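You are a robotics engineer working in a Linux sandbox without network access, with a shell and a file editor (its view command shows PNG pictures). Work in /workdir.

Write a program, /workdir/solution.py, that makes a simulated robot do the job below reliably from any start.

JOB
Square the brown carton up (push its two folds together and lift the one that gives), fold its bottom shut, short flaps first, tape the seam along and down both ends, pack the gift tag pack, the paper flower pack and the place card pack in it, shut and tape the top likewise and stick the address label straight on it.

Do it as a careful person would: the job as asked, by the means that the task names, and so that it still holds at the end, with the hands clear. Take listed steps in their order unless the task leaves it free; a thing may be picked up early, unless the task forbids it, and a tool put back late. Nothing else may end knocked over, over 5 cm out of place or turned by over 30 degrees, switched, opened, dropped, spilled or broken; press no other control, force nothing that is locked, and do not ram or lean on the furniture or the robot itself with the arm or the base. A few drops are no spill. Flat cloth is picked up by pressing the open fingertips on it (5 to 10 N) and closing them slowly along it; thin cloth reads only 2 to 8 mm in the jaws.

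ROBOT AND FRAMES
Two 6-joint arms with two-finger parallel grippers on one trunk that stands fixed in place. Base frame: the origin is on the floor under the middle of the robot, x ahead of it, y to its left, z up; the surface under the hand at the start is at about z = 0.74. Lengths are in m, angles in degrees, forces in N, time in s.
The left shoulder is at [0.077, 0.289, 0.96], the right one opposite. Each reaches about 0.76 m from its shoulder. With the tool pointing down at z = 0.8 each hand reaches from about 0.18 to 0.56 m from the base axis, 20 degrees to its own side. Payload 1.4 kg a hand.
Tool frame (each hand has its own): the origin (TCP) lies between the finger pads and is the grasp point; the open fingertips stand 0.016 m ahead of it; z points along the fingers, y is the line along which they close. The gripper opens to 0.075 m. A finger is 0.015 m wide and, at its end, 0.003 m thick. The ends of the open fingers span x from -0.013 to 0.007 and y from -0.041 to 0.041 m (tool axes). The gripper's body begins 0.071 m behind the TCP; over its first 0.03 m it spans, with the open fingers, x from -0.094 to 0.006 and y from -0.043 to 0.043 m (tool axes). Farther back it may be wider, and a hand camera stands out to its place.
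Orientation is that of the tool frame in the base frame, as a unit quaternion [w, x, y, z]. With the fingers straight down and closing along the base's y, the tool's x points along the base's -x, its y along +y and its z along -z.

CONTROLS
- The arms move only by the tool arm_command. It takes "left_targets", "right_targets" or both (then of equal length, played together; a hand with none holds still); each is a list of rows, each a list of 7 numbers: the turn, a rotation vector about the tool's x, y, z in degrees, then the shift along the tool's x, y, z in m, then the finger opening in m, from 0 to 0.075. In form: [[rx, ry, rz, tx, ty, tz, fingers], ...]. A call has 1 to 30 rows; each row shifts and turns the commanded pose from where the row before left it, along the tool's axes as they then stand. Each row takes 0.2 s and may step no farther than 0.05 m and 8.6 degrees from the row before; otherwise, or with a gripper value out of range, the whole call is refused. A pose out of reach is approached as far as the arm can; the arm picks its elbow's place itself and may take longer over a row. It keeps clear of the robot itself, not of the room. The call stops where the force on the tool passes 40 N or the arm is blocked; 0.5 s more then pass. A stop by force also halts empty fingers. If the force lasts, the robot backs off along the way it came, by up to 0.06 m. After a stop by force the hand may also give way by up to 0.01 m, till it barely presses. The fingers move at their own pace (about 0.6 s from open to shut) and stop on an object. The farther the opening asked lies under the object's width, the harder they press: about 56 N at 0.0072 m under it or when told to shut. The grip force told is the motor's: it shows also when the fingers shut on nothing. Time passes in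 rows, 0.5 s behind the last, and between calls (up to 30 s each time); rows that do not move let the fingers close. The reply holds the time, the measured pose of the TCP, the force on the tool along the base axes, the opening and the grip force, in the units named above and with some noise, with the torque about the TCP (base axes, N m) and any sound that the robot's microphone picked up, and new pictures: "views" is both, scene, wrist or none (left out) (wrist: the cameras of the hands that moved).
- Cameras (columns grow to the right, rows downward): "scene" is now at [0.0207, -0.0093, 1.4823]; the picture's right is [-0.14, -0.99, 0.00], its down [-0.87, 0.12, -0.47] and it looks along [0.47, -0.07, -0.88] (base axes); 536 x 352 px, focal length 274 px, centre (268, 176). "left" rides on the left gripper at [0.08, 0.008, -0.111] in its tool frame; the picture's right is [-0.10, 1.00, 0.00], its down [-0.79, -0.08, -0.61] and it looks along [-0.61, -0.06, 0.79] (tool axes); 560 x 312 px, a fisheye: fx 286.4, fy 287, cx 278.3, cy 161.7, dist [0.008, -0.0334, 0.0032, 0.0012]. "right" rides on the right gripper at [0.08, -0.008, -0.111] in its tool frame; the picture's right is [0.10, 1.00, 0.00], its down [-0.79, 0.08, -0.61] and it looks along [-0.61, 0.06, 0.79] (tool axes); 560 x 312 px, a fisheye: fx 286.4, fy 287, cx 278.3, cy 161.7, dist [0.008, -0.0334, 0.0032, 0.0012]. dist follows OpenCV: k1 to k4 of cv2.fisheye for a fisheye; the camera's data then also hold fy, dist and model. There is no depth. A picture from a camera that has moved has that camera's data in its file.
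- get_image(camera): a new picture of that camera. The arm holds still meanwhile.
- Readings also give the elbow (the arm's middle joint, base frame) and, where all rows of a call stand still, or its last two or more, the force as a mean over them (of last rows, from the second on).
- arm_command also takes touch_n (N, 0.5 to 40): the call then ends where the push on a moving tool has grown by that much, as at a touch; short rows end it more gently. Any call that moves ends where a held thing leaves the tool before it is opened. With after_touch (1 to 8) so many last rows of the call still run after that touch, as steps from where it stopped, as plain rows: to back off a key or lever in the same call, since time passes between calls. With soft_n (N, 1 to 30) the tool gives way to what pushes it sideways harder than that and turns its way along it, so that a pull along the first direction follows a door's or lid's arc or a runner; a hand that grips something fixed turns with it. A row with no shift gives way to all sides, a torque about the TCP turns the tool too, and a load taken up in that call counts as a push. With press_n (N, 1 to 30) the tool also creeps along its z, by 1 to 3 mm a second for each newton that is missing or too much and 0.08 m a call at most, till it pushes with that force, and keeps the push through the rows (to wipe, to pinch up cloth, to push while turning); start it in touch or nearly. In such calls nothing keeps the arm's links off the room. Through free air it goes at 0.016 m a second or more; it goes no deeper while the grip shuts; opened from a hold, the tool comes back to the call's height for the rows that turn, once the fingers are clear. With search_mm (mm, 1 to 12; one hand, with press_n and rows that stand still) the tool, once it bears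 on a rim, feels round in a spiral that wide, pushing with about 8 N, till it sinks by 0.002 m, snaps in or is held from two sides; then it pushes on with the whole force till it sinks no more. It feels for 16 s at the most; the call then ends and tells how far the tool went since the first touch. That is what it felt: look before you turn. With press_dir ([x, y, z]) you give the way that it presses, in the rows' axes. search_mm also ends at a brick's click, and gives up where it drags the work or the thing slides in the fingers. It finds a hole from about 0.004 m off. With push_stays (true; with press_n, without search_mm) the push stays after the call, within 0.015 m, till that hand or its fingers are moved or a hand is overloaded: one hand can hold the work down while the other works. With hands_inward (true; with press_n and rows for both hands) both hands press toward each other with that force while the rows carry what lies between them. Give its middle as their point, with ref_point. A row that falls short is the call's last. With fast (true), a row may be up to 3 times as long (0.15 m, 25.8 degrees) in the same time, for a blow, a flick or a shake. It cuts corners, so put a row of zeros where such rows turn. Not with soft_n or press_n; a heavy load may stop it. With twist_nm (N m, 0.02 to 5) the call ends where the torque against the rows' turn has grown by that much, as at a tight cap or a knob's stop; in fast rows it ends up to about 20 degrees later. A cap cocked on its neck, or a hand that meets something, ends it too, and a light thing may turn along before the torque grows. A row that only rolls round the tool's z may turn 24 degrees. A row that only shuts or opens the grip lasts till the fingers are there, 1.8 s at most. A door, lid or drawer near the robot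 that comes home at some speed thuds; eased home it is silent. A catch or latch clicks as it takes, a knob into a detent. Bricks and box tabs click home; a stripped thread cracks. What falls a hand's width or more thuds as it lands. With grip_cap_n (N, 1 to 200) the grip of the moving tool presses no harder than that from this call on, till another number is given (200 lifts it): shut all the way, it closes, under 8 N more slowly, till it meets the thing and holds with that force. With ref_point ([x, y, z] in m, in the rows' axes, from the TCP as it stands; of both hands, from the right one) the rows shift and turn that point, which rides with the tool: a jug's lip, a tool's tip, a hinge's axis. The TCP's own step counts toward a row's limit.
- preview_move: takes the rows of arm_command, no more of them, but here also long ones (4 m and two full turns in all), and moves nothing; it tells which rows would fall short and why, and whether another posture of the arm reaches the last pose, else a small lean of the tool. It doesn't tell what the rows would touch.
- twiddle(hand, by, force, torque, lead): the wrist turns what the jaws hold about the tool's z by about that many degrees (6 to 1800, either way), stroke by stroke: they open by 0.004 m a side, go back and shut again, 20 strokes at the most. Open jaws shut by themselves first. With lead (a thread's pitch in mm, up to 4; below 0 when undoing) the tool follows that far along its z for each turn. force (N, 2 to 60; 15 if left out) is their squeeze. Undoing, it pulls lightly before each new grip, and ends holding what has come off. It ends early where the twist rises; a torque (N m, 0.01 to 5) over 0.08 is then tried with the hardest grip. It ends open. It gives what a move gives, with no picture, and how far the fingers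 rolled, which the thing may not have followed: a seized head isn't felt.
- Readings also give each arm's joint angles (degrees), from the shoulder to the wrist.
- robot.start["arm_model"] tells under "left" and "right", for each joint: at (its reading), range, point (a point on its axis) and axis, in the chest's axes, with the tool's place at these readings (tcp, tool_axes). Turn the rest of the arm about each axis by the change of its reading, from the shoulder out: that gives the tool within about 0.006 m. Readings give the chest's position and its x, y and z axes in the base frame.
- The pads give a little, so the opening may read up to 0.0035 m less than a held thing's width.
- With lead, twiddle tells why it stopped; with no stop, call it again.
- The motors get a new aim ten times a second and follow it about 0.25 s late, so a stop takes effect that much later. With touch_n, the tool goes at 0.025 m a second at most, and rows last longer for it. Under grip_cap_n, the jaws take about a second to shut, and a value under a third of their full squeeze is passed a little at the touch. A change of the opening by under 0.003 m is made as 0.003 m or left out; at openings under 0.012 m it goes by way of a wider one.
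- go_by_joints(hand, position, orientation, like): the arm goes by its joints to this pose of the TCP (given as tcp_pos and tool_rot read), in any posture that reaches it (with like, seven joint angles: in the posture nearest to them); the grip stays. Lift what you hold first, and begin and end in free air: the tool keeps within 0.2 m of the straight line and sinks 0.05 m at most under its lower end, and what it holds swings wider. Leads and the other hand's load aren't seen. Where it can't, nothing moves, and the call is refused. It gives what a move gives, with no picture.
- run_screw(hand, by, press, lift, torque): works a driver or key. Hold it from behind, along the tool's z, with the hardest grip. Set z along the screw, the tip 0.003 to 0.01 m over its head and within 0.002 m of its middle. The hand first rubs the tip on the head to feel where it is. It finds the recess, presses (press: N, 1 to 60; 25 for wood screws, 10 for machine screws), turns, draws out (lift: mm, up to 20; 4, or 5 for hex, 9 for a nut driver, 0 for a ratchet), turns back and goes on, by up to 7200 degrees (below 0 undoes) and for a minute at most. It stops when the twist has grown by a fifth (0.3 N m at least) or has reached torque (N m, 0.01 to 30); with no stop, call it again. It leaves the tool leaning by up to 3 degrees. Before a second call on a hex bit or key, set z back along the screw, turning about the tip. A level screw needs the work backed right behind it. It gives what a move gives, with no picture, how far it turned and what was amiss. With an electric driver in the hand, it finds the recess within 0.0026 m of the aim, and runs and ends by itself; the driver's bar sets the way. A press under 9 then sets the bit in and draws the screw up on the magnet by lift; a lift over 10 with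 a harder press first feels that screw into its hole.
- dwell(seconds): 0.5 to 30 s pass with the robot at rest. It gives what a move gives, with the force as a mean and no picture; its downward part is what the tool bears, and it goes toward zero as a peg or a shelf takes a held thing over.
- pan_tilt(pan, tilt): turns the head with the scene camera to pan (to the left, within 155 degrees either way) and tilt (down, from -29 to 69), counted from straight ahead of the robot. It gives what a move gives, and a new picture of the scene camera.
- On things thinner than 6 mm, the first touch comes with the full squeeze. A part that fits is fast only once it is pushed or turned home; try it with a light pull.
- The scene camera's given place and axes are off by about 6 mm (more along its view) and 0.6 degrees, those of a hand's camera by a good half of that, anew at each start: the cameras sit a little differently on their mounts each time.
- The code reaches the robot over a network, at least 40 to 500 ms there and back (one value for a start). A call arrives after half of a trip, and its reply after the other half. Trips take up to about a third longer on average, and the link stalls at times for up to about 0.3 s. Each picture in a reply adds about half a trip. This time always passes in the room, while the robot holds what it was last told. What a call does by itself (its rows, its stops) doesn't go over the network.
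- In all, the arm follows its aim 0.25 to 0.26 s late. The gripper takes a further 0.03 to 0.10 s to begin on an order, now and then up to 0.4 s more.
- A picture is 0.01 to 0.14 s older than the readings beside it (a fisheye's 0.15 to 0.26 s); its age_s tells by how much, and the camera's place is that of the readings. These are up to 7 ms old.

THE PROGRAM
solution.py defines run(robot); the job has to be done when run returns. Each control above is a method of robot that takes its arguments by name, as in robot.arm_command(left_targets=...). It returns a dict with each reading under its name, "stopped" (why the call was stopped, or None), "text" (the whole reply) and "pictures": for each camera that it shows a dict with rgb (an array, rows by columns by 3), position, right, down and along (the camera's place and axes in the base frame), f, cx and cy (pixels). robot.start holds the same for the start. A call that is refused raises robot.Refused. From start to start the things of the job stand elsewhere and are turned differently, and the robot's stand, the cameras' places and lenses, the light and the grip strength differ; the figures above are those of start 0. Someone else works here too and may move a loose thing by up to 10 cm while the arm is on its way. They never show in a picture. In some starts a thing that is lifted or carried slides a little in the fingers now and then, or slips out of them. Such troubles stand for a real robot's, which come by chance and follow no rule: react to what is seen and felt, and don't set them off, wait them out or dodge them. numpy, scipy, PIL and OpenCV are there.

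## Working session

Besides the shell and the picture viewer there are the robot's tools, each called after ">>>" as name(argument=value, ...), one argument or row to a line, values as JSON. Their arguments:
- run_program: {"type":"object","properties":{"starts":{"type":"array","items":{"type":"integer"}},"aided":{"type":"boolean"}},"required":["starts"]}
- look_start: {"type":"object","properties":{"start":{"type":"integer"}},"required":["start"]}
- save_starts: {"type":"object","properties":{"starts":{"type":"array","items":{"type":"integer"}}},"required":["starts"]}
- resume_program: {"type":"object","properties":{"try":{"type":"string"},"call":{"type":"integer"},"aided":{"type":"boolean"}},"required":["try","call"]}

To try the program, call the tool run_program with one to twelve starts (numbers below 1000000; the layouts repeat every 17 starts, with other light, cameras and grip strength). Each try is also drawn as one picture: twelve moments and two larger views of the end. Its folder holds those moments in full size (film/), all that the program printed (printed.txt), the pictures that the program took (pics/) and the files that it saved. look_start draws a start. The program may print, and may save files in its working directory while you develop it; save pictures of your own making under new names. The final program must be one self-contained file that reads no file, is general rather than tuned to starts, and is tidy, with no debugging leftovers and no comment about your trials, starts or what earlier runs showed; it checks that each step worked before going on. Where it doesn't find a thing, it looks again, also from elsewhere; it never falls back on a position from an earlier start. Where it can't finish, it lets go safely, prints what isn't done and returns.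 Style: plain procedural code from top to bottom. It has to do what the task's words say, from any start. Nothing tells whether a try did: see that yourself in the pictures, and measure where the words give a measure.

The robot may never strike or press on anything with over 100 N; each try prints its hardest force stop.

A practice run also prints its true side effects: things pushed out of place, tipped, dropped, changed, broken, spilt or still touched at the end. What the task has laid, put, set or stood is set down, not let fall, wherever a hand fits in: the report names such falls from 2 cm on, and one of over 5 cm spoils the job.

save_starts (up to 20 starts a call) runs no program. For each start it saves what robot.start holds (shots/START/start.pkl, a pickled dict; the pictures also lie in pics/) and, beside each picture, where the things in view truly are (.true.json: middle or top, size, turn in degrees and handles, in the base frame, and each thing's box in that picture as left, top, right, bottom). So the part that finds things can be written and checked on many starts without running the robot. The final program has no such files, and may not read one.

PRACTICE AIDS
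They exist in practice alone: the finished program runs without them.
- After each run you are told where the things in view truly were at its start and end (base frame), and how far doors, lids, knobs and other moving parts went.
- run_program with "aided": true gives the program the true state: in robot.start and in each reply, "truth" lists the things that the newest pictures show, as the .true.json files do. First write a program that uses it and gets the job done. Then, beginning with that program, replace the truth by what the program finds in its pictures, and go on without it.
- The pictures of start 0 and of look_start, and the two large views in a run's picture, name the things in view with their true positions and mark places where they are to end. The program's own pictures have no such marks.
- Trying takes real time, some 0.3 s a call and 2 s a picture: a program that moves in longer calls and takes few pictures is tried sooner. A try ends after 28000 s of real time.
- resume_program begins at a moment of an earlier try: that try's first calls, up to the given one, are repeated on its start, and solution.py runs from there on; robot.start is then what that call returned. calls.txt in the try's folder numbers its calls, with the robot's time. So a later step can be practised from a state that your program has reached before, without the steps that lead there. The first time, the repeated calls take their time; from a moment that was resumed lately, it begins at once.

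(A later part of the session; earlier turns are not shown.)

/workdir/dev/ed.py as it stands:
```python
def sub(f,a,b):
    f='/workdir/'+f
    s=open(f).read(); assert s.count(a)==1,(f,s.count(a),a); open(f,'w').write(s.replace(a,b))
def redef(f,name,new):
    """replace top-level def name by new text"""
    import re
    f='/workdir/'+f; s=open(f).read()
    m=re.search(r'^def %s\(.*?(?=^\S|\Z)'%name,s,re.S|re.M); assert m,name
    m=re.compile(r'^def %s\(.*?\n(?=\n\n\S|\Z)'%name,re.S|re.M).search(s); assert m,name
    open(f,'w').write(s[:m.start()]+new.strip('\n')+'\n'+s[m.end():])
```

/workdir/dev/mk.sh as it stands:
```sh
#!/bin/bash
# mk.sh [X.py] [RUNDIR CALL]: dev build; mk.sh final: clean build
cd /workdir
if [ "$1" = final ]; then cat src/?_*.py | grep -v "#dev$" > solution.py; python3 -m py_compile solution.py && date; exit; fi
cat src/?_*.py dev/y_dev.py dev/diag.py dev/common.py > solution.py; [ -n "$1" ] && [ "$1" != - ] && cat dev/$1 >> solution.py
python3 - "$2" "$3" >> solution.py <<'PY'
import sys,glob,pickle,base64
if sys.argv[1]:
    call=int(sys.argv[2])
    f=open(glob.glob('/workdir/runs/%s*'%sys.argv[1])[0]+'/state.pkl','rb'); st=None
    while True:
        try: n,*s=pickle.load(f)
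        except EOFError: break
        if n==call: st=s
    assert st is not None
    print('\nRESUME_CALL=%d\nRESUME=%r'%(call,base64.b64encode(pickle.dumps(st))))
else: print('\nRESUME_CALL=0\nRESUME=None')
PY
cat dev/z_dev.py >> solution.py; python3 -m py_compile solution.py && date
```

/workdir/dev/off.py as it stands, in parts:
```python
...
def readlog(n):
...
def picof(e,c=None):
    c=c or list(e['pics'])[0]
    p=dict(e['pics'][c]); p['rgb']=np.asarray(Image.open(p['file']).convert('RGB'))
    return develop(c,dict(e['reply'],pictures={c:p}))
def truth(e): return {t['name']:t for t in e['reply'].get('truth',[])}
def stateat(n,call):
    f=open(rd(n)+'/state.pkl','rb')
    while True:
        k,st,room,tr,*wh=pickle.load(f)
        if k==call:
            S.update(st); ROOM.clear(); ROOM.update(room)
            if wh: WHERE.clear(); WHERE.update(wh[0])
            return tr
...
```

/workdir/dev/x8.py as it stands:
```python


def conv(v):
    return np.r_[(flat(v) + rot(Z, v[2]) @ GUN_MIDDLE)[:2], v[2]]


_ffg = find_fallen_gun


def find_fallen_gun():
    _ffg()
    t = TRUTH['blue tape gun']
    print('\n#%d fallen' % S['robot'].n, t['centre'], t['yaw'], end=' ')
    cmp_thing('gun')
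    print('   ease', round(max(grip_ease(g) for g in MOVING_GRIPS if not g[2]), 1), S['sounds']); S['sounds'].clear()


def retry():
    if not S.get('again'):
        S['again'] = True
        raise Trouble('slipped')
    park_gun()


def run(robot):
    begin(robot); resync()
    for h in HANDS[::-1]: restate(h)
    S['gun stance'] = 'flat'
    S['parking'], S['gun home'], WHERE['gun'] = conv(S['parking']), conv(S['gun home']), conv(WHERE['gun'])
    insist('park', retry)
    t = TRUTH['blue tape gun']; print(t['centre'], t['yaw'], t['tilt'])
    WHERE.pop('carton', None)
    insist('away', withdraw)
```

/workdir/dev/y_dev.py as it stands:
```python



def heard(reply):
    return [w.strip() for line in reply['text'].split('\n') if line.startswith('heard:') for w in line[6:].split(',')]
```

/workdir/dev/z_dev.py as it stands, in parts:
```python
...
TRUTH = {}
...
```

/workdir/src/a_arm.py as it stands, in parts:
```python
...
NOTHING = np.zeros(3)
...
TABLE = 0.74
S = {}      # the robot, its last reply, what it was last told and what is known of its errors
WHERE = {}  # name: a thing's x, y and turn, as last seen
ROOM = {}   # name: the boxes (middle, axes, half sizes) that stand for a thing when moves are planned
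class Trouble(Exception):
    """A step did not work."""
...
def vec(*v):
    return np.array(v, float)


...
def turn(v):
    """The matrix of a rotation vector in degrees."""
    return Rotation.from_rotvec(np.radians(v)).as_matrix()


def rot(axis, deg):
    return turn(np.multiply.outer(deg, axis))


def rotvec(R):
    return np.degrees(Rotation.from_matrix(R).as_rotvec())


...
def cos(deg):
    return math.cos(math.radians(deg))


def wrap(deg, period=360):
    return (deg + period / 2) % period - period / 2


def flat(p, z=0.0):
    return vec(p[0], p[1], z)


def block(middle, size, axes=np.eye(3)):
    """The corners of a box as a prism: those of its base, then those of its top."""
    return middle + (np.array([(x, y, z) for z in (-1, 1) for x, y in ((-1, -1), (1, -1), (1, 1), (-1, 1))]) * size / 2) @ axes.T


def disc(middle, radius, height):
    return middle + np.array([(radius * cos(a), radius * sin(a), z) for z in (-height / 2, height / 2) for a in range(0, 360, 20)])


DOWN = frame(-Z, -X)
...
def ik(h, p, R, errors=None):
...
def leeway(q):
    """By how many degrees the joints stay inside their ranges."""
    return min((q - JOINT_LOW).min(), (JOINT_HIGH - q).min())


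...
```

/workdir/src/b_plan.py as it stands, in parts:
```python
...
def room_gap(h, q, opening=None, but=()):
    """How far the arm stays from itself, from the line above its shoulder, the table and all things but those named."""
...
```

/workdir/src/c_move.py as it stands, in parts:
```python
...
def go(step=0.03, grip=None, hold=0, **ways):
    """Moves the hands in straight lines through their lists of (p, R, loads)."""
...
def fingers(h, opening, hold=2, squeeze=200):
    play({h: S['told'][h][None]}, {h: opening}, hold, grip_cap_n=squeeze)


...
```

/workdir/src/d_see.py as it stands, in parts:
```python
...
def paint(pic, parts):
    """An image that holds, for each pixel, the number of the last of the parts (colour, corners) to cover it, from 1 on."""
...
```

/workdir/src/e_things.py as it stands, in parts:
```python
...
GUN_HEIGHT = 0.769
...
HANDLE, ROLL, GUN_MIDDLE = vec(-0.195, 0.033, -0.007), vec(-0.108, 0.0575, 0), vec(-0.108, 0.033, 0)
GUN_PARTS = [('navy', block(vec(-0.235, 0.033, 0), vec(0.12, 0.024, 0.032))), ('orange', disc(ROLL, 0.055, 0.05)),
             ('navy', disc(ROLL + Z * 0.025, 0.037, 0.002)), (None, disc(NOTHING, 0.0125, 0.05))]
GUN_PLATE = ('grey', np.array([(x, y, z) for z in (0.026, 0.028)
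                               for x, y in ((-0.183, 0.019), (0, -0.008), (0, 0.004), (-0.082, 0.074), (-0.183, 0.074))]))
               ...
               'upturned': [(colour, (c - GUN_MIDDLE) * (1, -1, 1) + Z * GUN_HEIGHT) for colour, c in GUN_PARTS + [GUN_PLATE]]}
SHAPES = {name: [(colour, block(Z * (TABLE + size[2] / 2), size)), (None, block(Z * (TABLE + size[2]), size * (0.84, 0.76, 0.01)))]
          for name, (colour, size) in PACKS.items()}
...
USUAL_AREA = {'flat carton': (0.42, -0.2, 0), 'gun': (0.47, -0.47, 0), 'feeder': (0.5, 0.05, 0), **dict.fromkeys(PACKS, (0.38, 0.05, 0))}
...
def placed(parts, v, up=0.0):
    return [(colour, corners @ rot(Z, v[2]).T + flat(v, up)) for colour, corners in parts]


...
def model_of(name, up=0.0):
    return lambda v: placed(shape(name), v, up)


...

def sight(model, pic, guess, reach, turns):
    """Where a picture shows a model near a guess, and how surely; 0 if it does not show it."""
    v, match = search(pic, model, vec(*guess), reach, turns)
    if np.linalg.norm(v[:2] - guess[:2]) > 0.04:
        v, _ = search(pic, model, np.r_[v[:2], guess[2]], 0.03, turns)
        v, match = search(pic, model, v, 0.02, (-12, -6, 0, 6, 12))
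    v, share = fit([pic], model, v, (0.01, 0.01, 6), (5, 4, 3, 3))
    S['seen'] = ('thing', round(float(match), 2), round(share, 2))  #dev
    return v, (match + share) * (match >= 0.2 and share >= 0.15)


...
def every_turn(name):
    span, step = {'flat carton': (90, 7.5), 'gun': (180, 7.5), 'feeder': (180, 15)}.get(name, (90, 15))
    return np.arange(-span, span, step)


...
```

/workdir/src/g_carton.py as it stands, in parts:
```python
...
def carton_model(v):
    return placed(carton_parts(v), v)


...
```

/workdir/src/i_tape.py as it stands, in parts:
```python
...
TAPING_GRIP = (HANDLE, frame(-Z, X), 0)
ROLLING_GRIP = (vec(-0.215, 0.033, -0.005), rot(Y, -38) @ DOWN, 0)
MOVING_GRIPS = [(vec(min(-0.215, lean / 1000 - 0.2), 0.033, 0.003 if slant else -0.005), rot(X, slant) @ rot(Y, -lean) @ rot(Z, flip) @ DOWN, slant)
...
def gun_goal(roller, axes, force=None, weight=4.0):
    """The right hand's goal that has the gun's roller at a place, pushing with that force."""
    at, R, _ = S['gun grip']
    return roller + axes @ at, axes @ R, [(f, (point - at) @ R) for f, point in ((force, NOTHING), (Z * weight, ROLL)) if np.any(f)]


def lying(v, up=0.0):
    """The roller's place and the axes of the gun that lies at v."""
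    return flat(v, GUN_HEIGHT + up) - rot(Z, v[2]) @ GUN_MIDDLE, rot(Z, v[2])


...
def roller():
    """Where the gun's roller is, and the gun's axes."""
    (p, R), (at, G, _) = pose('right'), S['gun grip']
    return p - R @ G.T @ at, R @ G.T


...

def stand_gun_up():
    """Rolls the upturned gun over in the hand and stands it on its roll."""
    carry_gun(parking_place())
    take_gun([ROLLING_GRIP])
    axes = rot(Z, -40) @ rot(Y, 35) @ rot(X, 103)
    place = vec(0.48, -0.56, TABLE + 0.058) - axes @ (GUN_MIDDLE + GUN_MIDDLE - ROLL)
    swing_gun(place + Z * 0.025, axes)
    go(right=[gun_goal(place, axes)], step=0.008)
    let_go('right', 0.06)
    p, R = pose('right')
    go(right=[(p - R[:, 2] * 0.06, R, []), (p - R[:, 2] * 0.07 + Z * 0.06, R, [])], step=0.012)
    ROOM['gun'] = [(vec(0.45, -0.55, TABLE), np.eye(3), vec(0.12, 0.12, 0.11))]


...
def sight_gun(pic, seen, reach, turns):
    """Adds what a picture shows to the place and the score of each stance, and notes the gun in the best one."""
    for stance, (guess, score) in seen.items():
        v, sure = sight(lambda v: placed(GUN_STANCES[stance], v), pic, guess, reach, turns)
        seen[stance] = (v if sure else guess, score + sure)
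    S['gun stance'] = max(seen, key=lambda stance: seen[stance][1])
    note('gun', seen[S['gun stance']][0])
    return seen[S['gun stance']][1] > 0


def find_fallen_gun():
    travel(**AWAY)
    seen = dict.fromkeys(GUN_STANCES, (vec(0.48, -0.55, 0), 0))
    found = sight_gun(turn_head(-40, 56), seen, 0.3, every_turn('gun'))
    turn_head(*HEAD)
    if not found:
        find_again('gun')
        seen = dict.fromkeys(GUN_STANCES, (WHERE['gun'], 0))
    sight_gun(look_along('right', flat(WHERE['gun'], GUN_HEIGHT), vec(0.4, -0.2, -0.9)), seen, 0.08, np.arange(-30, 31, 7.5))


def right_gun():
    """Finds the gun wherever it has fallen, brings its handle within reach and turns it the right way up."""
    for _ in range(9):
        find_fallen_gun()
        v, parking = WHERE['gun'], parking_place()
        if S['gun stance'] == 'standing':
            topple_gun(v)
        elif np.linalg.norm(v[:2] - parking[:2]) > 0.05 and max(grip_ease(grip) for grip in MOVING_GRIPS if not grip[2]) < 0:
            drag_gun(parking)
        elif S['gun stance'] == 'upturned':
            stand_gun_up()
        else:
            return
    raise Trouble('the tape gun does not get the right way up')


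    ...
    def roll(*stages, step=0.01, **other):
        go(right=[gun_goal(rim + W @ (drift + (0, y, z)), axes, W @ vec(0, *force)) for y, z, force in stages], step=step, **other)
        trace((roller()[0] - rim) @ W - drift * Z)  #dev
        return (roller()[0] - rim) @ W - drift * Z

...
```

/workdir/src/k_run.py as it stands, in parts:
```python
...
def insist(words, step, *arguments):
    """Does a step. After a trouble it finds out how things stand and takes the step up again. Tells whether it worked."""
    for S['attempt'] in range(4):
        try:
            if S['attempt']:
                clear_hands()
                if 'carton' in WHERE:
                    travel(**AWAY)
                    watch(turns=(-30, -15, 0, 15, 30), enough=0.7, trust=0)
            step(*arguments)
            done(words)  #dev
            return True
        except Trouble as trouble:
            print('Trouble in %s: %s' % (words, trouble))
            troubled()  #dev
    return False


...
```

View /workdir/pics/a.png

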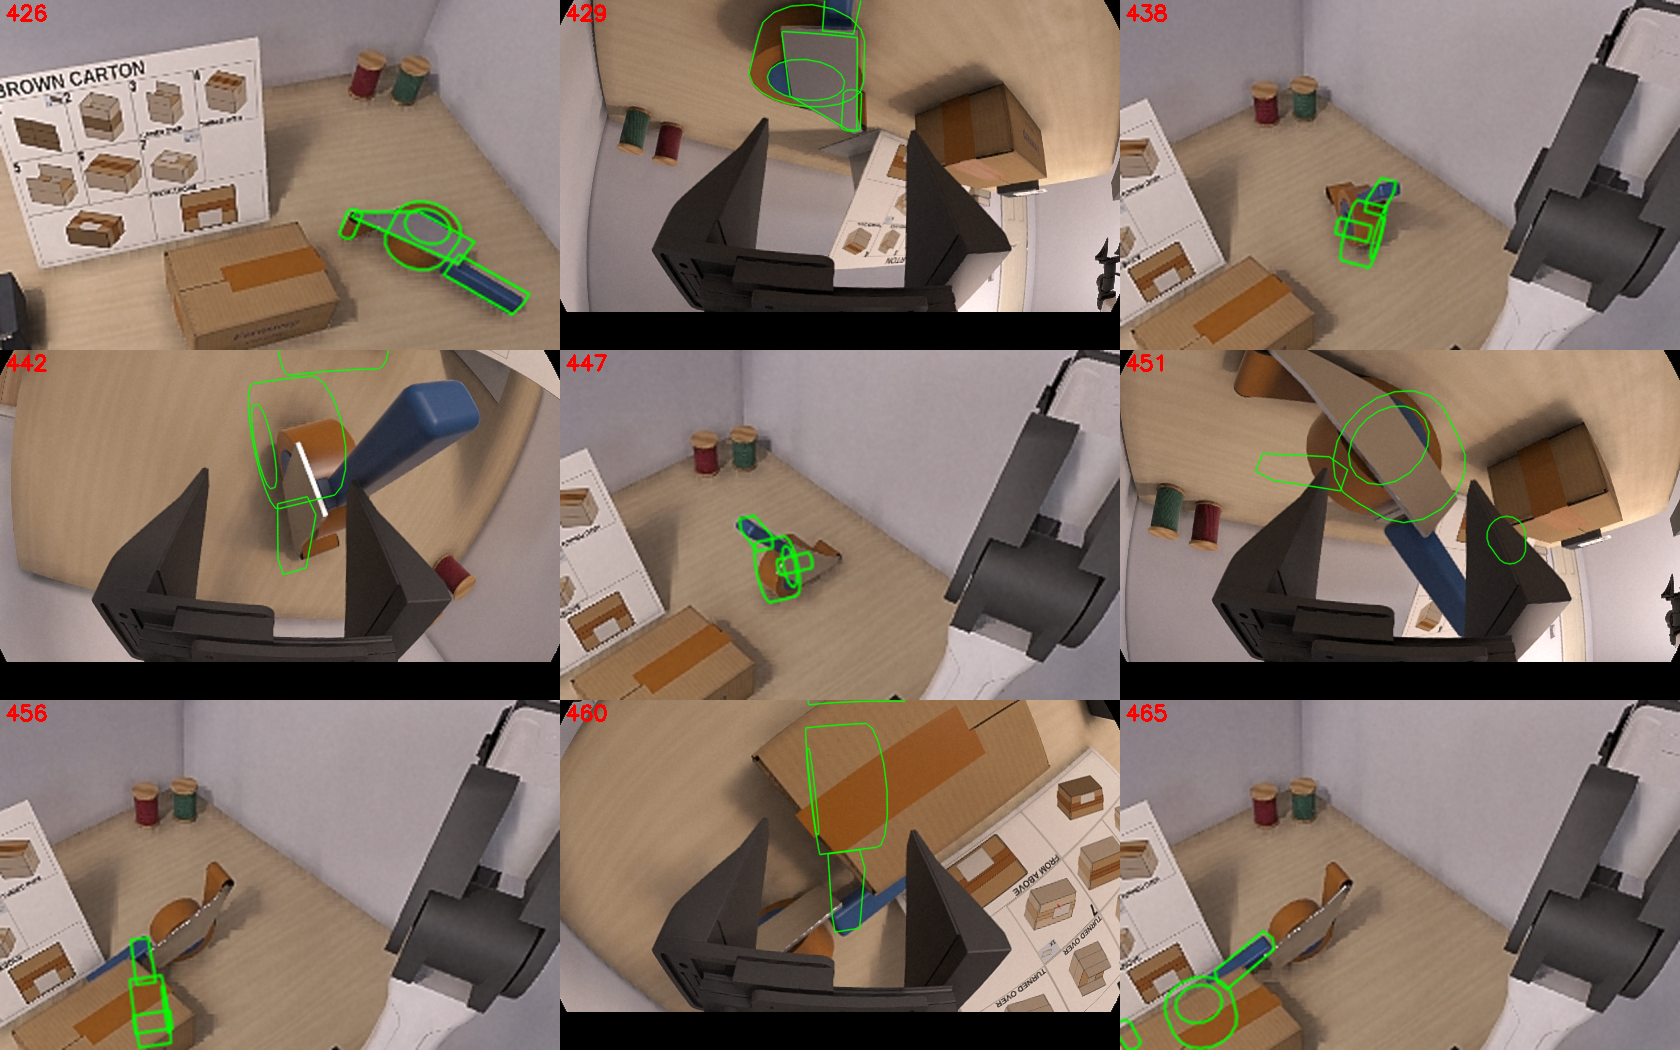

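```bash
cd /workdir && cat > /tmp/u4.py <<'EOF'
exec(open('/workdir/dev/off.py').read())
ROOM['carton']=[(vec(0.43,-0.24,0.83),np.eye(3),vec(0.08,0.115,0.09))]
ROOM['beyond']=[(vec(0.4,-0.87,1),np.eye(3),vec(1,0.1,1))]
RC=vec(-0.108,0.0085,0)
y=-0.585
heading=math.degrees(math.atan2(y+0.3,0.32))+78; G0=rot(Z,heading); r0=vec(0.38,y,GUN_HEIGHT)-G0@HANDLE
for phi in (118,126):
  res=[]
  for lean,flip in ((38,0),(45,0)):
    at=vec(-0.215,0.033,-0.005); R=rot(Y,-lean)@rot(Z,flip)@DOWN
    q0=ik('right',r0+G0@at,G0@R); e0=min(leeway(q0),1000*room_gap('right',q0,0.03)+6)
    for x in (0.46,0.5,0.53):
      for ye in (-0.48,-0.52,-0.56,-0.6):
        for h in range(-90,1,10):
          for pitch in (35,42,48):
            G1=rot(Z,h)@rot(Y,pitch)@rot(X,phi); r1=vec(x,ye,TABLE+0.062)-G1@RC
            q1=ik('right',r1+G1@at,G1@R)
            if leeway(q1)<1: continue
            v=rotvec(G0.T@G1); qs=np.array([ik('right',r0+(r1-r0)*t+Z*0.04*min(1,4*(1-t))+G0@turn(v*t)@at,G0@turn(v*t)@R) for t in np.linspace(0,1,8)])
            e=min(min(leeway(q) for q in qs),(1000*room_gap('right',qs,0.03)).min()+6)
            res.append((round(float(min(e,e0+3)),1),lean,x,ye,h,pitch,round(float(e0),1),q1.round().tolist(),'tilt %.0f'%math.degrees(math.asin(-G1[2,2])),'roller z %.3f'%(r1+G1@vec(0,0.066,0))[2],'az %.0f'%math.degrees(math.atan2(G1[1,2],G1[0,2]))))
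  res.sort(reverse=True); print(phi)
  for r in res[:10]: print(r)
EOF
python3 /tmp/u4.py
```

```text
118
(14.6, 45, 0.53, -0.48, -10, 48, 22.4, [-45.0, 40.0, 111.0, -8.0, 22.0, 91.0], 'tilt 18', 'roller z 0.756', 'az -122')
(14.4, 45, 0.53, -0.56, -20, 48, 22.4, [-51.0, 44.0, 106.0, -14.0, 25.0, 98.0], 'tilt 18', 'roller z 0.756', 'az -132')
(14.4, 45, 0.5, -0.52, -20, 48, 22.4, [-51.0, 37.0, 121.0, -22.0, 25.0, 99.0], 'tilt 18', 'roller z 0.756', 'az -132')
(14.2, 45, 0.46, -0.48, -20, 48, 22.4, [-52.0, 29.0, 135.0, -27.0, 24.0, 97.0], 'tilt 18', 'roller z 0.756', 'az -132')
(13.8, 45, 0.5, -0.48, -10, 48, 22.4, [-49.0, 38.0, 115.0, -2.0, 20.0, 83.0], 'tilt 18', 'roller z 0.756', 'az -122')
(13.7, 45, 0.53, -0.52, -10, 48, 22.4, [-49.0, 45.0, 99.0, 7.0, 20.0, 82.0], 'tilt 18', 'roller z 0.756', 'az -122')
(13.5, 45, 0.5, -0.56, -20, 48, 22.4, [-54.0, 41.0, 110.0, -10.0, 23.0, 92.0], 'tilt 18', 'roller z 0.756', 'az -132')
(13.0, 45, 0.46, -0.52, -20, 48, 22.4, [-56.0, 33.0, 125.0, -14.0, 22.0, 89.0], 'tilt 18', 'roller z 0.756', 'az -132')
(12.9, 45, 0.53, -0.6, -20, 48, 22.4, [-54.0, 49.0, 94.0, -2.0, 23.0, 93.0], 'tilt 18', 'roller z 0.756', 'az -132')
(12.9, 45, 0.5, -0.52, -10, 48, 22.4, [-52.0, 43.0, 102.0, 14.0, 19.0, 73.0], 'tilt 18', 'roller z 0.756', 'az -122')
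126
(11.1, 45, 0.5, -0.48, -10, 48, 22.4, [-49.0, 38.0, 124.0, -27.0, 21.0, 103.0], 'tilt 23', 'roller z 0.753', 'az -128')
(11.0, 45, 0.53, -0.52, -10, 48, 22.4, [-49.0, 44.0, 109.0, -18.0, 20.0, 102.0], 'tilt 23', 'roller z 0.753', 'az -128')
(10.0, 45, 0.53, -0.56, -10, 48, 22.4, [-53.0, 49.0, 97.0, -3.0, 18.0, 94.0], 'tilt 23', 'roller z 0.753', 'az -128')
(10.0, 45, 0.5, -0.52, -10, 48, 22.4, [-53.0, 42.0, 113.0, -12.0, 18.0, 95.0], 'tilt 23', 'roller z 0.753', 'az -128')
(9.9, 45, 0.53, -0.48, 0, 48, 22.4, [-47.0, 46.0, 101.0, 7.0, 16.0, 83.0], 'tilt 23', 'roller z 0.753', 'az -118')
(9.9, 45, 0.5, -0.6, -20, 48, 22.4, [-58.0, 46.0, 107.0, -20.0, 21.0, 105.0], 'tilt 23', 'roller z 0.753', 'az -138')
(9.7, 45, 0.46, -0.48, -10, 48, 22.4, [-54.0, 34.0, 127.0, -16.0, 17.0, 91.0], 'tilt 23', 'roller z 0.753', 'az -128')
(9.5, 45, 0.5, -0.56, -10, 48, 22.4, [-56.0, 47.0, 100.0, 5.0, 16.0, 85.0], 'tilt 23', 'roller z 0.753', 'az -128')
(9.4, 45, 0.46, -0.52, -10, 48, 22.4, [-58.0, 39.0, 115.0, 3.0, 16.0, 80.0], 'tilt 23', 'roller z 0.753', 'az -128')
(9.4, 45, 0.46, -0.56, -20, 48, 22.4, [-60.0, 38.0, 122.0, -24.0, 20.0, 102.0], 'tilt 23', 'roller z 0.753', 'az -138')
```

```bash
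cd /workdir && cat > /tmp/e3.py <<'EOF'
exec(open('/workdir/dev/ed.py').read())
s=open('/workdir/src/e_things.py').read()
a=s.index("GUN_PARTS = ["); b=s.index("SHAPES = {")
s=s[:a]+'''GUN_PLATE = np.array([(x, y, z) for z in (-0.028, -0.026) for x, y in ((-0.183, 0.019), (0, -0.008), (0, 0.004), (-0.082, 0.074), (-0.183, 0.074))])
GUN_BODY = [('navy', block(vec(-0.235, 0.033, 0), vec(0.12, 0.024, 0.032))), (None, disc(NOTHING, 0.0125, 0.05)),
            ('orange', block(vec(-0.038, 0.06, 0), vec(0.085, 0.001, 0.05), rot(Z, -48))), ('orange', disc(ROLL, 0.055, 0.05))]
# Per stance: the gun's axes, the point that counts as its place, and the height of that.
GUN_STANCES = {'flat': (np.eye(3), GUN_MIDDLE, GUN_HEIGHT), 'upturned': (rot(X, 180), GUN_MIDDLE, GUN_HEIGHT),
               'on its heel': (rot(Y, -21) @ rot(X, -90), ROLL, TABLE + 0.055), 'on its nose': (rot(Y, 46) @ rot(X, -90), ROLL, TABLE + 0.055)}
'''+s[b:]
open('/workdir/src/e_things.py','w').write(s)
redef('src/e_things.py','shape','''
def gun_parts(stance, view=Z):
    """The gun's parts in a stance, the hindmost first when it is seen from that direction."""
    axes, middle, height = GUN_STANCES[stance]
    side = math.copysign(1, view @ axes[:, 2])
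    parts = GUN_BODY + [('navy', disc(ROLL + Z * 0.025 * side, 0.037, 0.002))]
    parts = [(None, GUN_PLATE)] + parts if side > 0 else parts + [('grey' if stance == 'upturned' else None, GUN_PLATE)]
    return [(colour, (corners - middle) @ axes.T + Z * height) for colour, corners in parts]


def shape(name):
    return gun_parts(S['gun stance']) if name == 'gun' else SHAPES[name]
''')
f='src/i_tape.py'
sub(f,'''        v, sure = sight(lambda v: placed(GUN_STANCES[stance], v), pic, guess, reach, turns)
''','''        v, sure = sight(lambda v: placed(gun_parts(stance, (pic['at'] - flat(v, GUN_HEIGHT)) @ rot(Z, v[2])), v), pic, guess, reach, turns)
''')
sub(f,'''    for stance, (guess, score) in seen.items():
''','''    if 'carton' in WHERE:
        pic['free'] *= paint(pic, carton_model(WHERE['carton'])) == 0
    for stance, (guess, score) in seen.items():
''')
sub(f,"if S['gun stance'] == 'standing':","if S['gun stance'] not in ('flat', 'upturned'):")
sub(f,"rot(Y, -38) @ DOWN, 0)","rot(Y, -45) @ DOWN, 0)")
sub(f,"rot(Z, -40) @ rot(Y, 35) @ rot(X, 103)","rot(Z, -12) @ rot(Y, 43) @ rot(X, 124)")
sub(f,"vec(0.48, -0.56, TABLE + 0.058)","vec(0.47, -0.51, TABLE + 0.063)")
sub(f,"def stand_gun_up():","def roll_gun_over():")
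sub(f,"Rolls the upturned gun over in the hand and stands it on its roll.","Turns the upturned gun over in the hand till it leans toward its flat side, and lets it sink there.")
sub(f,"            stand_gun_up()","            roll_gun_over()")
sub(f,"ROOM['gun'] = [(vec(0.45, -0.55, TABLE), np.eye(3), vec(0.12, 0.12, 0.11))]","ROOM['gun'] = [(vec(0.45, -0.55, TABLE), np.eye(3), vec(0.12, 0.12, 0.11))]")
EOF
python3 /tmp/e3.py; cat > /tmp/u5.py <<'EOF'
exec(open('/workdir/dev/off.py').read())
import sys
for r in sys.argv[1:]:
    L=readlog(r)
    for e in L:
        if e['pics'] and any('find_fallen' in t for t in e['tags'][:5]) and not any('find_again' in t for t in e['tags']):
            t=truth(e).get('blue tape gun'); c=list(e['pics'])[0]
            if c=='scene' and e['kw'].get('pan')!=-40: continue
            try: stateat(r,e['n']); pic=picof(e)
            except Exception as x: print(r,e['n'],repr(x)[:50]); continue
            t0=time.time()
            if c=='scene':
                seen=dict.fromkeys(GUN_STANCES,(vec(0.48,-0.55,0),0)); sight_gun(pic,seen,0.3,every_turn('gun'))
            else: sight_gun(pic,seen,0.08,np.arange(-30,31,7.5))
            v=WHERE['gun']
            m=t and flat(t['centre'])+rot(Z,t['yaw'])@vec(0.033,-0.017*cos(t['tilt']),0)
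            print(r[:11],e['n'],c[:2],S['gun stance'][-4:],t and (t['tilt'],t['centre'][2],((v[:2]-m[:2])*1000).round().astype(int).tolist(),round(wrap(v[2]-t['yaw']))),' '.join('%.2f'%s for _,s in seen.values()),'%.0fs'%(time.time()-t0))
EOF
python3 /tmp/u5.py 079_start0 084_start13 084_start23 086_start2 090_start5 > /tmp/o1 & python3 /tmp/u5.py 090_start53 090_start62 090_start66 091_start66; wait; cat /tmp/o1
```

```text
090_start53 57 sc flat (0, 0.769, [6, 4], -3) 1.12 0.54 0.61 0.65 5s
090_start53 61 ri flat (0, 0.769, [4, 1], -1) 2.25 1.23 0.61 0.65 1s
090_start53 270 sc flat (0, 0.769, [6, 3], -6) 1.09 0.57 0.72 0.00 6s
090_start53 274 ri flat (0, 0.769, [4, 0], 2) 2.21 1.18 0.72 0.00 1s
090_start62 199 sc flat None 1.10 0.54 0.72 0.75 5s
090_start62 203 ri flat (0, 0.769, [-3, -4], -1) 2.32 1.16 0.72 0.75 1s
090_start66 386 sc rned (176, 0.767, [1, -3], 8) 0.76 1.05 0.80 0.77 6s
090_start66 390 ri rned (176, 0.767, [2, -9], 0) 1.20 2.20 0.80 0.77 1s
091_start66 388 sc rned (176, 0.767, [1, -2], 8) 0.72 1.06 0.73 0.79 5s
091_start66 392 ri rned (176, 0.767, [3, -11], 1) 1.23 2.21 0.73 0.79 1s
091_start66 399 sc rned (176, 0.767, [-2, -1], 1) 0.76 1.34 0.63 0.61 6s
091_start66 403 ri rned (176, 0.767, [1, -10], 1) 1.34 2.45 0.63 0.61 1s
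091_start66 410 sc rned (176, 0.767, [-3, -2], 1) 0.66 1.37 0.68 0.59 4s
091_start66 414 ri rned (176, 0.767, [1, -9], 1) 1.17 2.46 0.68 0.59 1s
091_start66 438 sc nose (90, 0.827, [-11, 1], -6) 0.00 0.56 0.00 0.75 5s
091_start66 442 ri nose (90, 0.827, [-7, 1], 24) 0.00 0.56 0.00 0.75 1s
091_start66 447 sc nose (90, 0.827, [5, 13], 5) 0.00 0.50 0.66 0.84 5s
091_start66 451 ri nose (90, 0.827, [8, 12], 2) 0.00 0.50 0.66 1.87 1s
091_start66 456 sc heel (90, 0.789, [-2, -11], 3) 0.00 0.00 0.90 0.50 6s
091_start66 460 ri heel (90, 0.789, [1, -14], 2) 0.00 0.00 1.84 0.50 1s
091_start66 465 sc heel (90, 0.789, [-1, -11], 3) 0.47 0.00 0.91 0.00 6s
091_start66 469 ri heel (90, 0.789, [-1, -11], 3) 0.90 0.00 0.91 0.00 1s
091_start66 476 sc heel (90, 0.789, [-2, -8], 3) 0.41 0.00 0.90 0.00 6s
091_start66 480 ri heel (90, 0.789, [2, -6], 5) 0.41 0.00 1.55 0.55 1s
091_start66 505 sc heel None 0.48 0.00 1.00 0.00 6s
091_start66 509 ri heel (90, 0.789, [2, -8], 2) 0.48 0.00 1.74 0.00 1s
091_start66 516 sc heel None 0.79 0.00 1.25 0.00 6s
091_start66 520 ri heel (90, 0.789, [10, -9], 0) 1.45 0.00 2.12 0.00 1s
091_start66 525 sc heel None 0.77 0.00 1.25 0.00 6s
091_start66 529 ri heel (90, 0.789, [11, -12], 5) 0.77 0.00 2.16 0.00 1s
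091_start66 534 sc heel None 0.65 0.00 1.44 0.00 5s
091_start66 545 sc heel None 0.55 0.00 1.44 0.69 5s
079_start0 141 sc heel (90, 0.789, [-7, 3], 5) 0.50 0.53 0.89 0.79 6s
079_start0 145 ri heel (90, 0.789, [-7, 3], 5) 0.50 0.53 0.89 0.79 1s
079_start0 150 sc flat None 1.04 0.54 0.72 0.80 6s
079_start0 154 ri flat (0, 0.769, [-1, 1], -2) 2.05 1.11 0.72 0.80 1s
079_start0 245 sc nose (90, 0.789, [10, 15], -119) 0.52 0.53 0.83 0.91 6s
079_start0 249 ri heel (90, 0.789, [2, 4], -4) 0.52 0.53 1.70 0.91 1s
079_start0 254 sc flat (0, 0.769, [1, 4], -3) 1.00 0.55 0.75 0.75 5s
079_start0 258 ri flat (0, 0.769, [2, 4], 4) 2.10 1.16 0.75 0.75 1s
084_start13 445 sc flat (0, 0.769, [1, -2], -3) 1.12 0.55 0.71 0.76 6s
084_start13 449 ri flat (0, 0.769, [3, -2], -2) 2.18 1.12 0.71 0.76 1s
084_start23 444 sc flat (0, 0.769, [3, 1], 4) 0.97 0.55 0.67 0.71 5s
084_start23 448 ri flat (0, 0.769, [-1, 9], 3) 1.94 1.12 0.67 0.71 1s
086_start2 184 sc flat None 0.91 0.56 0.72 0.62 6s
086_start2 188 ri flat (0, 0.769, [0, 2], -1) 2.23 0.56 0.72 0.62 1s
086_start2 286 sc flat (0, 0.769, [14, -2], 2) 0.99 0.00 0.00 0.00 5s
086_start2 290 ri flat (0, 0.769, [3, 3], 3) 2.15 0.67 0.00 0.00 1s
086_start2 487 sc flat (0, 0.769, [12, -1], -6) 1.07 0.50 0.71 0.62 5s
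086_start2 491 ri flat (0, 0.769, [2, 5], 3) 2.13 1.05 0.71 0.62 1s
086_start2 557 sc flat None 0.93 0.53 0.69 0.65 6s
086_start2 561 ri flat (0, 0.769, [-2, 2], 2) 2.10 0.53 0.69 0.65 1s
090_start5 366 sc flat (0, 0.769, [3, 3], -3) 1.10 0.53 0.68 0.70 5s
090_start5 370 ri flat (0, 0.769, [0, 8], 4) 2.18 1.11 0.68 0.70 1s
090_start5 393 sc heel (90, 0.789, [2, 6], 0) 0.55 0.60 0.81 0.76 5s
090_start5 397 ri heel (90, 0.789, [2, 6], 0) 0.55 0.60 0.81 0.76 1s
090_start5 402 sc flat None 1.13 0.61 0.71 0.00 5s
090_start5 406 ri flat (0, 0.769, [-2, 4], 4) 2.13 1.16 0.71 0.00 1s
```

```bash
cd /workdir && cat > /tmp/e4.py <<'EOF'
exec(open('/workdir/dev/ed.py').read())
sub('src/e_things.py',"def sight(model, pic, guess, reach, turns):","def sight(model, pic, guess, reach, turns, least=0.15):")
sub('src/e_things.py',"share >= 0.15)","share >= least)")
sub('src/i_tape.py',"rot(Z, v[2])), v), pic, guess, reach, turns)","rot(Z, v[2])), v), pic, guess, reach, turns, 0)")
EOF
python3 /tmp/e4.py; cat > /tmp/u7.py <<'EOF'
exec(open('/workdir/dev/off.py').read())
import sys
def conv(v): return np.r_[(flat(v) + rot(Z, v[2]) @ GUN_MIDDLE)[:2], v[2]]
for r in sys.argv[1:]:
    L=readlog(r); out=[]; first=True
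    for e in L:
        if not e['pics']: continue
        c=list(e['pics'])[0]; t=truth(e).get('blue tape gun')
        tg=' '.join(e['tags'])
        if not t or t['tilt']: continue
        if 'take_gun' in tg and 'reach_over' in tg and c=='right':
            stateat(r,e['n']-1); g=conv(WHERE['gun']); args=(g,0.11,np.arange(-36,37,12))
        elif c=='scene' and ('calibrate' in tg and 'has_moved' in tg or 'find_again' in tg and 'move_gun' in tg):
            args=(USUAL_AREA['gun'],0.35,every_turn('gun'))
        else: continue
        stateat(r,e['n']); old=conv(WHERE['gun']); pic=picof(e)
        v,s=sight(model_of('gun'),pic,*args)
        def err(v):
            G=rot(Z,t['yaw']); h=lying(v)[0]+rot(Z,v[2])@HANDLE-(flat(t['centre'])+G@(vec(0.141,-0.05,0)+HANDLE))
            return '%d,%d,%d'%(*(1000*h@G)[:2].round(),round(wrap(v[2]-t['yaw'])))
        out.append('%s %s>%s(%.2f %.2f)'%(c[0],err(old),err(v),*S['seen'][1:]))
    print(r[4:],' '.join(out[:7]))
EOF
python3 /tmp/u7.py 090_start5 090_start53 090_start51 090_start55 090_start58 090_start67 > /tmp/o1 & python3 /tmp/u7.py 090_start57 090_start54 090_start12 090_start46 090_start62 090_start66; wait; cat /tmp/o1
```

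```text
start57 s 7,2,2>6,2,2(0.64 0.52) r 7,2,2>7,2,2(0.69 0.27) s 7,1,2>7,10,-4(0.62 0.49) r 4,0,2>4,0,2(0.82 0.41) r 3,2,0>3,2,0(0.82 0.49) r 3,2,0>3,2,0(0.83 0.54) r 3,3,0>3,3,-1(0.83 0.50)
start54 s 10,8,-2>12,0,3(0.65 0.41) r 6,1,0>3,1,0(0.67 0.38) s 15,6,-1>15,6,-1(0.63 0.54) r 5,0,0>5,0,0(0.85 0.51) r 4,0,0>4,0,0(0.84 0.56) r 4,0,0>2,0,0(0.84 0.51) r 3,0,0>3,0,0(0.84 0.52)
start12 s 9,10,1>9,10,0(0.70 0.62) r 8,-3,1>7,-3,1(0.71 0.32) s 15,10,0>14,9,-3(0.62 0.51) r 8,-1,-1>8,-1,-1(0.82 0.41) r 7,-3,-1>5,-3,-2(0.80 0.37) r 5,-4,-1>5,-4,-1(0.79 0.39) r 8,-4,0>5,-4,0(0.81 0.39)
start46 s 5,11,-1>6,12,-1(0.70 0.63) r 6,1,0>2,1,0(0.70 0.36) s 12,14,-1>10,13,-3(0.61 0.55) r 9,0,0>9,0,0(0.82 0.46) r 6,-2,0>6,-2,0(0.82 0.44) r 8,-2,-1>8,-2,-1(0.82 0.49) r 8,-3,0>8,-3,0(0.81 0.50)
start62 r 10,-2,0>10,-2,0(0.74 0.50) s 4,8,-1>5,6,-3(0.67 0.50) r -2,3,-1>-2,3,-1(0.83 0.50) r -1,3,-1>-1,3,-1(0.84 0.59) r 172,64,-172>172,64,-172(0.61 0.25) r 171,65,-172>158,82,-160(0.62 0.29) r 169,64,-173>158,82,-160(0.62 0.27)
start66 s 8,5,0>8,5,0(0.69 0.53) r 6,-4,0>3,-4,0(0.72 0.37) s 8,7,0>9,5,-3(0.65 0.57) r 3,-3,0>3,-3,0(0.84 0.59) r 2,-4,0>2,-4,0(0.84 0.69) r 3,-4,0>3,-4,0(0.83 0.60)
start5 s 5,-2,3>5,-1,3(0.66 0.58) r 3,1,2>2,1,2(0.69 0.27) s 6,9,-2>6,8,-3(0.65 0.50) r 3,4,-1>3,4,-1(0.81 0.45) r 4,4,-1>4,4,-1(0.82 0.44) r -1,4,-1>-1,4,-1(0.82 0.41) r 6,1,2>6,1,2(0.81 0.41)
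start53 s 7,-2,4>8,-2,4(0.65 0.51) r 5,-2,2>5,-2,2(0.67 0.27) r 3,-2,1>3,-2,1(0.82 0.46) r 0,1,0>0,1,0(0.82 0.45) r 0,2,0>0,2,0(0.82 0.51) r 8,-5,3>8,-5,4(0.71 0.23) s 9,-2,2>10,9,-2(0.62 0.44)
start51 s 5,8,-1>2,7,-1(0.68 0.56) r 1,1,0>-2,1,0(0.70 0.36) s 10,10,-1>9,9,-2(0.65 0.52) r 3,3,0>3,3,-1(0.85 0.46) r 3,3,0>3,3,-1(0.84 0.50) r 1,3,0>3,3,0(0.82 0.52) r 3,4,-1>3,4,-1(0.83 0.49)
start55 s 7,-4,3>7,-4,3(0.71 0.55) r 5,-4,2>5,-4,2(0.68 0.26) s 3,5,-1>4,4,-3(0.69 0.52) r 4,-1,-1>4,-1,-1(0.83 0.47) r 3,-1,0>1,-1,0(0.82 0.41) r 1,0,0>1,0,0(0.82 0.43) r 0,-1,0>0,-1,-1(0.83 0.44)
start58 s 7,10,-3>9,2,2(0.66 0.56) r 10,2,0>7,2,0(0.68 0.39) s 14,11,-1>14,11,-2(0.64 0.51) r 9,1,0>9,1,0(0.83 0.48) r 10,2,-1>10,2,-1(0.83 0.50) r 8,1,-1>6,1,0(0.81 0.47) r 7,2,-1>7,2,-1(0.82 0.50)
start67 r 6,-3,0>6,-3,0(0.70 0.32) s 4,4,0>10,2,-2(0.64 0.46) r 3,-5,1>0,-2,-1(0.82 0.45) r 0,-2,-1>0,-2,-1(0.83 0.46) r 2,-2,-1>2,-2,-1(0.83 0.49) r 1,-2,0>1,-2,0(0.82 0.47) r 5,-4,0>0,-4,0(0.68 0.34)
```

```bash
cd /workdir && sed -i "s/^    S\['gun stance'\] = 'flat'$//; s/^    S\['parking'\], S\['gun home'\], WHERE/    if RESUME_CALL in (376, 188): S['parking'], S['gun home'], WHERE/" dev/x8.py && dev/mk.sh x8.py 090_start66 376
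```

```text
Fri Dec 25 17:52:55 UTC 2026
```

>>> resume_program(
  try="090_start66",
  call=376,
  aided=true,
)

```text
start 66: the program ran to its end; ended at 1006 s after 117 calls; force stops 0; side effects: none; picture: runs/092_start66/film.png
truly, at the start (base frame, m): brown carton middle [0.317, -0.05, 0.742], turned -90.0 degrees; gift tag pack middle [0.215, 0.121, 0.752], turned 43.0 degrees; brown carton inside top [0.277, -0.05, 0.818], turned -90.0 degrees; paper flower pack middle [0.201, 0.261, 0.757], turned -1.0 degrees; place card pack middle [0.339, 0.147, 0.755], turned 9.0 degrees; address label middle [0.444, 0.2, 0.815], turned -90.0 degrees; brown carton left bottom flap middle [0.237, -0.015, 0.748], turned to 0.0 degrees (shut 90.0, open 0.0); brown carton front bottom flap middle [0.233, -0.05, 0.742], turned to 0.0 degrees (shut 90.0, open 0.0); brown carton left wall middle [0.317, -0.015, 0.748], turned to 2.0 degrees (shut 90.0, open 0.0); label feeder middle [0.477, 0.2, 0.777], turned -90.0 degrees; brown carton left top flap middle [0.397, -0.015, 0.748], turned to 0.0 degrees (shut 90.0, open 0.0); brown carton front top flap middle [0.401, -0.05, 0.742], turned to 0.0 degrees (shut 90.0, open 0.0); brown carton back bottom flap middle [0.233, -0.2, 0.751], turned to 0.0 degrees (shut 90.0, open 0.0); brown carton back wall middle [0.317, -0.2, 0.751], turned to 178.0 degrees (shut 90.0, open 0.0); brown carton back top flap middle [0.401, -0.2, 0.751], turned to 0.0 degrees (shut 90.0, open 0.0); blue tape gun middle [0.357, -0.415, 0.769], turned 0.0 degrees
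truly, at the end (base frame, m): brown carton middle [0.343, -0.215, 0.787], turned 91.0 degrees; address label middle [0.444, 0.2, 0.815], turned -90.0 degrees; blue tape gun middle [0.41, -0.545, 0.769], turned 38.0 degrees; brown carton left wall middle [0.422, -0.323, 0.787], turned to 88.0 degrees (shut 90.0, open 0.0); brown carton left top flap middle [0.42, -0.285, 0.829], turned to 90.6 degrees (shut 90.0, open 0.0); brown carton front top flap middle [0.381, -0.214, 0.833], turned to 90.3 degrees (shut 90.0, open 0.0)
truly, parts that move: brown carton left bottom flap turns from 90 (shut) to 0 (open) degrees: 0 at the start, 0 to 89.7 on the way, 89.7 at the end; brown carton front bottom flap turns from 90 (shut) to 0 (open) degrees: 0 at the start, 0 to 90 on the way, 90 at the end; brown carton left wall turns from 90 (shut) to 0 (open) degrees: 2 at the start, 2 to 88 on the way, 88 at the end; brown carton left top flap turns from 90 (shut) to 0 (open) degrees: 0 at the start, 0 to 90.6 on the way, 90.6 at the end; brown carton front top flap turns from 90 (shut) to 0 (open) degrees: 0 at the start, 0 to 90.3 on the way, 90.3 at the end; brown carton back bottom flap turns from 90 (shut) to 0 (open) degrees: 0 at the start, 0 to 0 on the way, 0 at the end; brown carton back wall turns from 90 (shut) to 0 (open) degrees: 178 at the start, 92 to 178 on the way, 92 at the end; brown carton back top flap turns from 90 (shut) to 0 (open) degrees: 0 at the start, 0 to 90.3 on the way, 90.3 at the end
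Trouble in park: slipped
   at #378 t773 [('retry', 2167)]
#386 insist (8, 0.67) [ 5 -5] 0 sh-2 [ 43 -22   1]

#392 fallen [0.432, -0.7, 0.767] 180.0 upturned 176 #392 gun err [  3 -11] 0.5 [0.21 0.02] [   0.402   -0.728 -179.549]
   ease -31.2 ['rip', 'rip', 'rip', 'rip', 'rip', 'rip', 'rip', 'snap', 'rip', 'rip', 'snap', 'rip', 'snap', 'thud']

#403 fallen [0.44, -0.629, 0.767] -178.0 upturned 176 #403 gun err [  1 -10] 0.9 [0.23 0.1 ] [   0.408   -0.657 -177.052]
   ease -4.9 []

#414 fallen [0.48, -0.528, 0.767] -179.0 upturned 176 #414 gun err [ 3 -7] -0.5 [0.13 0.02] [   0.451   -0.552 -179.541]
   ease 3 []
Trouble in park: stopped in row 19 (right hand): the held thing left the tool; the commanded pose is now the measured one
   at #423 t871 [('retry', 2168), ('park_gun', 1543), ('move_gun', 1537), ('right_gun', 1519)]

#438 fallen [0.434, -0.539, 0.767] 48.0 upturned 176 #438 gun err [ 8 -3] -4.5 [0.3  0.01] [ 0.452 -0.506 43.499]
   ease 3 []

#478 fallen [0.393, -0.641, 0.769] 37.0 flat 0 #478 gun err [ 4 -4] 0.3 [0.32 0.05] [ 0.434 -0.638 37.314]
   ease -2.9 []

#489 fallen [0.41, -0.545, 0.769] 38.0 flat 0 #489 gun err [ 4 -2] 0.3 [0.44 0.05] [ 0.45  -0.54  38.304]
   ease 3 []
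#489 park [0.41, -0.545, 0.769] 38.0 0
#493 away
```

```bash
cd /workdir && dev/mk.sh x8.py 090_start62 188
```

```text
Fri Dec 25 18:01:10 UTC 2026
```

>>> resume_program(
  try="090_start62",
  call=188,
  aided=true,
)

```text
start 62: the program ran to its end; ended at 473 s after 53 calls; force stops 0; side effects: none; picture: runs/093_start62/film.png
truly, at the start (base frame, m): gift tag pack middle [0.36, 0.012, 0.752], turned 104.0 degrees; brown carton inside top [0.479, -0.172, 0.818], turned -92.0 degrees; paper flower pack middle [0.409, 0.168, 0.757], turned 100.0 degrees; place card pack middle [0.488, 0.033, 0.755], turned 106.0 degrees; address label middle [0.619, 0.055, 0.815], turned -93.0 degrees; brown carton front bottom flap middle [0.435, -0.171, 0.742], turned to 0.0 degrees (shut 90.0, open 0.0); brown carton left bottom flap middle [0.44, -0.136, 0.748], turned to 0.0 degrees (shut 90.0, open 0.0); brown carton back bottom flap middle [0.431, -0.321, 0.751], turned to 0.0 degrees (shut 90.0, open 0.0); brown carton left wall middle [0.52, -0.138, 0.748], turned to 2.0 degrees (shut 90.0, open 0.0); brown carton back wall middle [0.515, -0.323, 0.751], turned to 178.0 degrees (shut 90.0, open 0.0); label feeder middle [0.652, 0.054, 0.777], turned -93.0 degrees; brown carton left top flap middle [0.6, -0.141, 0.748], turned to 0.0 degrees (shut 90.0, open 0.0); brown carton front top flap middle [0.603, -0.176, 0.742], turned to 0.0 degrees (shut 90.0, open 0.0); brown carton back top flap middle [0.599, -0.326, 0.751], turned to 0.0 degrees (shut 90.0, open 0.0)
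truly, at the end (base frame, m): brown carton middle [0.512, -0.178, 0.861], turned 94.0 degrees; gift tag pack middle [0.36, 0.012, 0.752], turned 104.0 degrees; brown carton inside top [0.436, -0.183, 0.901], turned 94.0 degrees; paper flower pack middle [0.409, 0.168, 0.757], turned 100.0 degrees; place card pack middle [0.488, 0.033, 0.755], turned 106.0 degrees; address label middle [0.619, 0.055, 0.815], turned -93.0 degrees; blue tape gun middle [0.42, -0.539, 0.769], turned 35.0 degrees; brown carton left wall middle [0.444, -0.294, 0.861], turned to 89.5 degrees (shut 90.0, open 0.0); brown carton left bottom flap middle [0.442, -0.256, 0.903], turned to 90.6 degrees (shut 90.0, open 0.0); brown carton back wall middle [0.359, -0.188, 0.861], turned to 90.5 degrees (shut 90.0, open 0.0); brown carton left top flap middle [0.444, -0.294, 0.782], turned to -0.0 degrees (shut 90.0, open 0.0); brown carton back bottom flap middle [0.397, -0.185, 0.907], turned to 90.3 degrees (shut 90.0, open 0.0)
truly, parts that move: brown carton front bottom flap turns from 90 (shut) to 0 (open) degrees: 0 at the start, -23.3 to 90.4 on the way, 90.3 at the end; brown carton left bottom flap turns from 90 (shut) to 0 (open) degrees: 0 at the start, 0 to 152.2 on the way, 90.6 at the end; brown carton back bottom flap turns from 90 (shut) to 0 (open) degrees: 0 at the start, -32.3 to 90.4 on the way, 90.3 at the end; brown carton left wall turns from 90 (shut) to 0 (open) degrees: 2 at the start, 2 to 135 on the way, 89.5 at the end; brown carton back wall turns from 90 (shut) to 0 (open) degrees: 178 at the start, 45 to 178 on the way, 90.5 at the end; brown carton left top flap turns from 90 (shut) to 0 (open) degrees: 0 at the start, 0 to 0 on the way, -0 at the end; brown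 carton front top flap turns from 90 (shut) to 0 (open) degrees: 0 at the start, -1.3 to 6.9 on the way, 1.9 at the end; brown carton back top flap turns from 90 (shut) to 0 (open) degrees: 0 at the start, -5.1 to 5.8 on the way, -0.2 at the end
Trouble in park: slipped
   at #190 t369 [('retry', 2167)]

#205 fallen [0.649, -0.543, 0.769] 128.0 flat 0 #205 gun err [-6 -1] 4.6 [0.21 0.01] [  0.636  -0.508 132.603]
   ease -67.1 []

#216 fallen [0.619, -0.542, 0.769] 132.0 flat 0 #216 gun err [-6 -1] 3.4 [0.18 0.  ] [  0.604  -0.507 135.404]
   ease -50.2 []

#227 fallen [0.515, -0.557, 0.769] 142.0 flat 0 #227 gun err [-7 -1] 1.4 [0.24 0.02] [  0.492  -0.524 143.37 ]
   ease -0.0 []
#237 park [0.42, -0.539, 0.769] 35.0 0
#241 away
```

```bash
cd /workdir && cp -r src bak/src093 && cat > dev/x9.py <<'EOF'


_ffg, _swing = find_fallen_gun, swing_gun


def find_fallen_gun():
    _ffg()
    t = TRUTH['blue tape gun']
    m = flat(t['centre']) + rot(Z, t['yaw']) @ vec(0.033, -0.017 * cos(t['tilt']), 0)
    v = WHERE['gun']
    print('[#%d %s' % (S['robot'].n, S['gun stance'][-4:]), (v * (100, 100, 1)).round().astype(int), 'T%d' % t['tilt'], round(1000 * np.linalg.norm((v - m)[:2])), round(wrap(v[2] - t['yaw'])), end='] ')


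def swing_gun(to, axes):
    import sys
    if 'rng' not in S:
        S['rng'] = np.random.default_rng(int(WHERE['gun'][0] * 1e7))
    if sys._getframe(1).f_code.co_name == 'lay_strip' and not S['attempt'] and S['rng'].random() < 0.45:
        t = S['rng'].uniform(0.55, 1.0) if axes[2, 2] < 0.5 else S['rng'].uniform(0.0, 0.45)
        s, first = roller()
        v = rotvec(first.T @ axes)
        go(right=[gun_goal(s + (to - s) * u, first @ turn(v * u)) for u in np.linspace(0.1, 1, 10) * t], step=0.04)
        fingers('right', 0.04)
        fingers('right', 0.0)
        raise Trouble('drop %.2f' % t)
    _swing(to, axes)


def troubled():
    import sys, traceback
    if 'drop' not in str(sys.exc_info()[1]):
        print('   at #%d t%.0f' % (S['robot'].n, S['reply']['t']), [(f.name, f.lineno) for f in traceback.extract_tb(sys.exc_info()[2]) if f.name not in ('insist', 'go', 'play', 'call', 'both')][:5])
EOF
dev/mk.sh x9.py
```

```text
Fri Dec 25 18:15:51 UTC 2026
```

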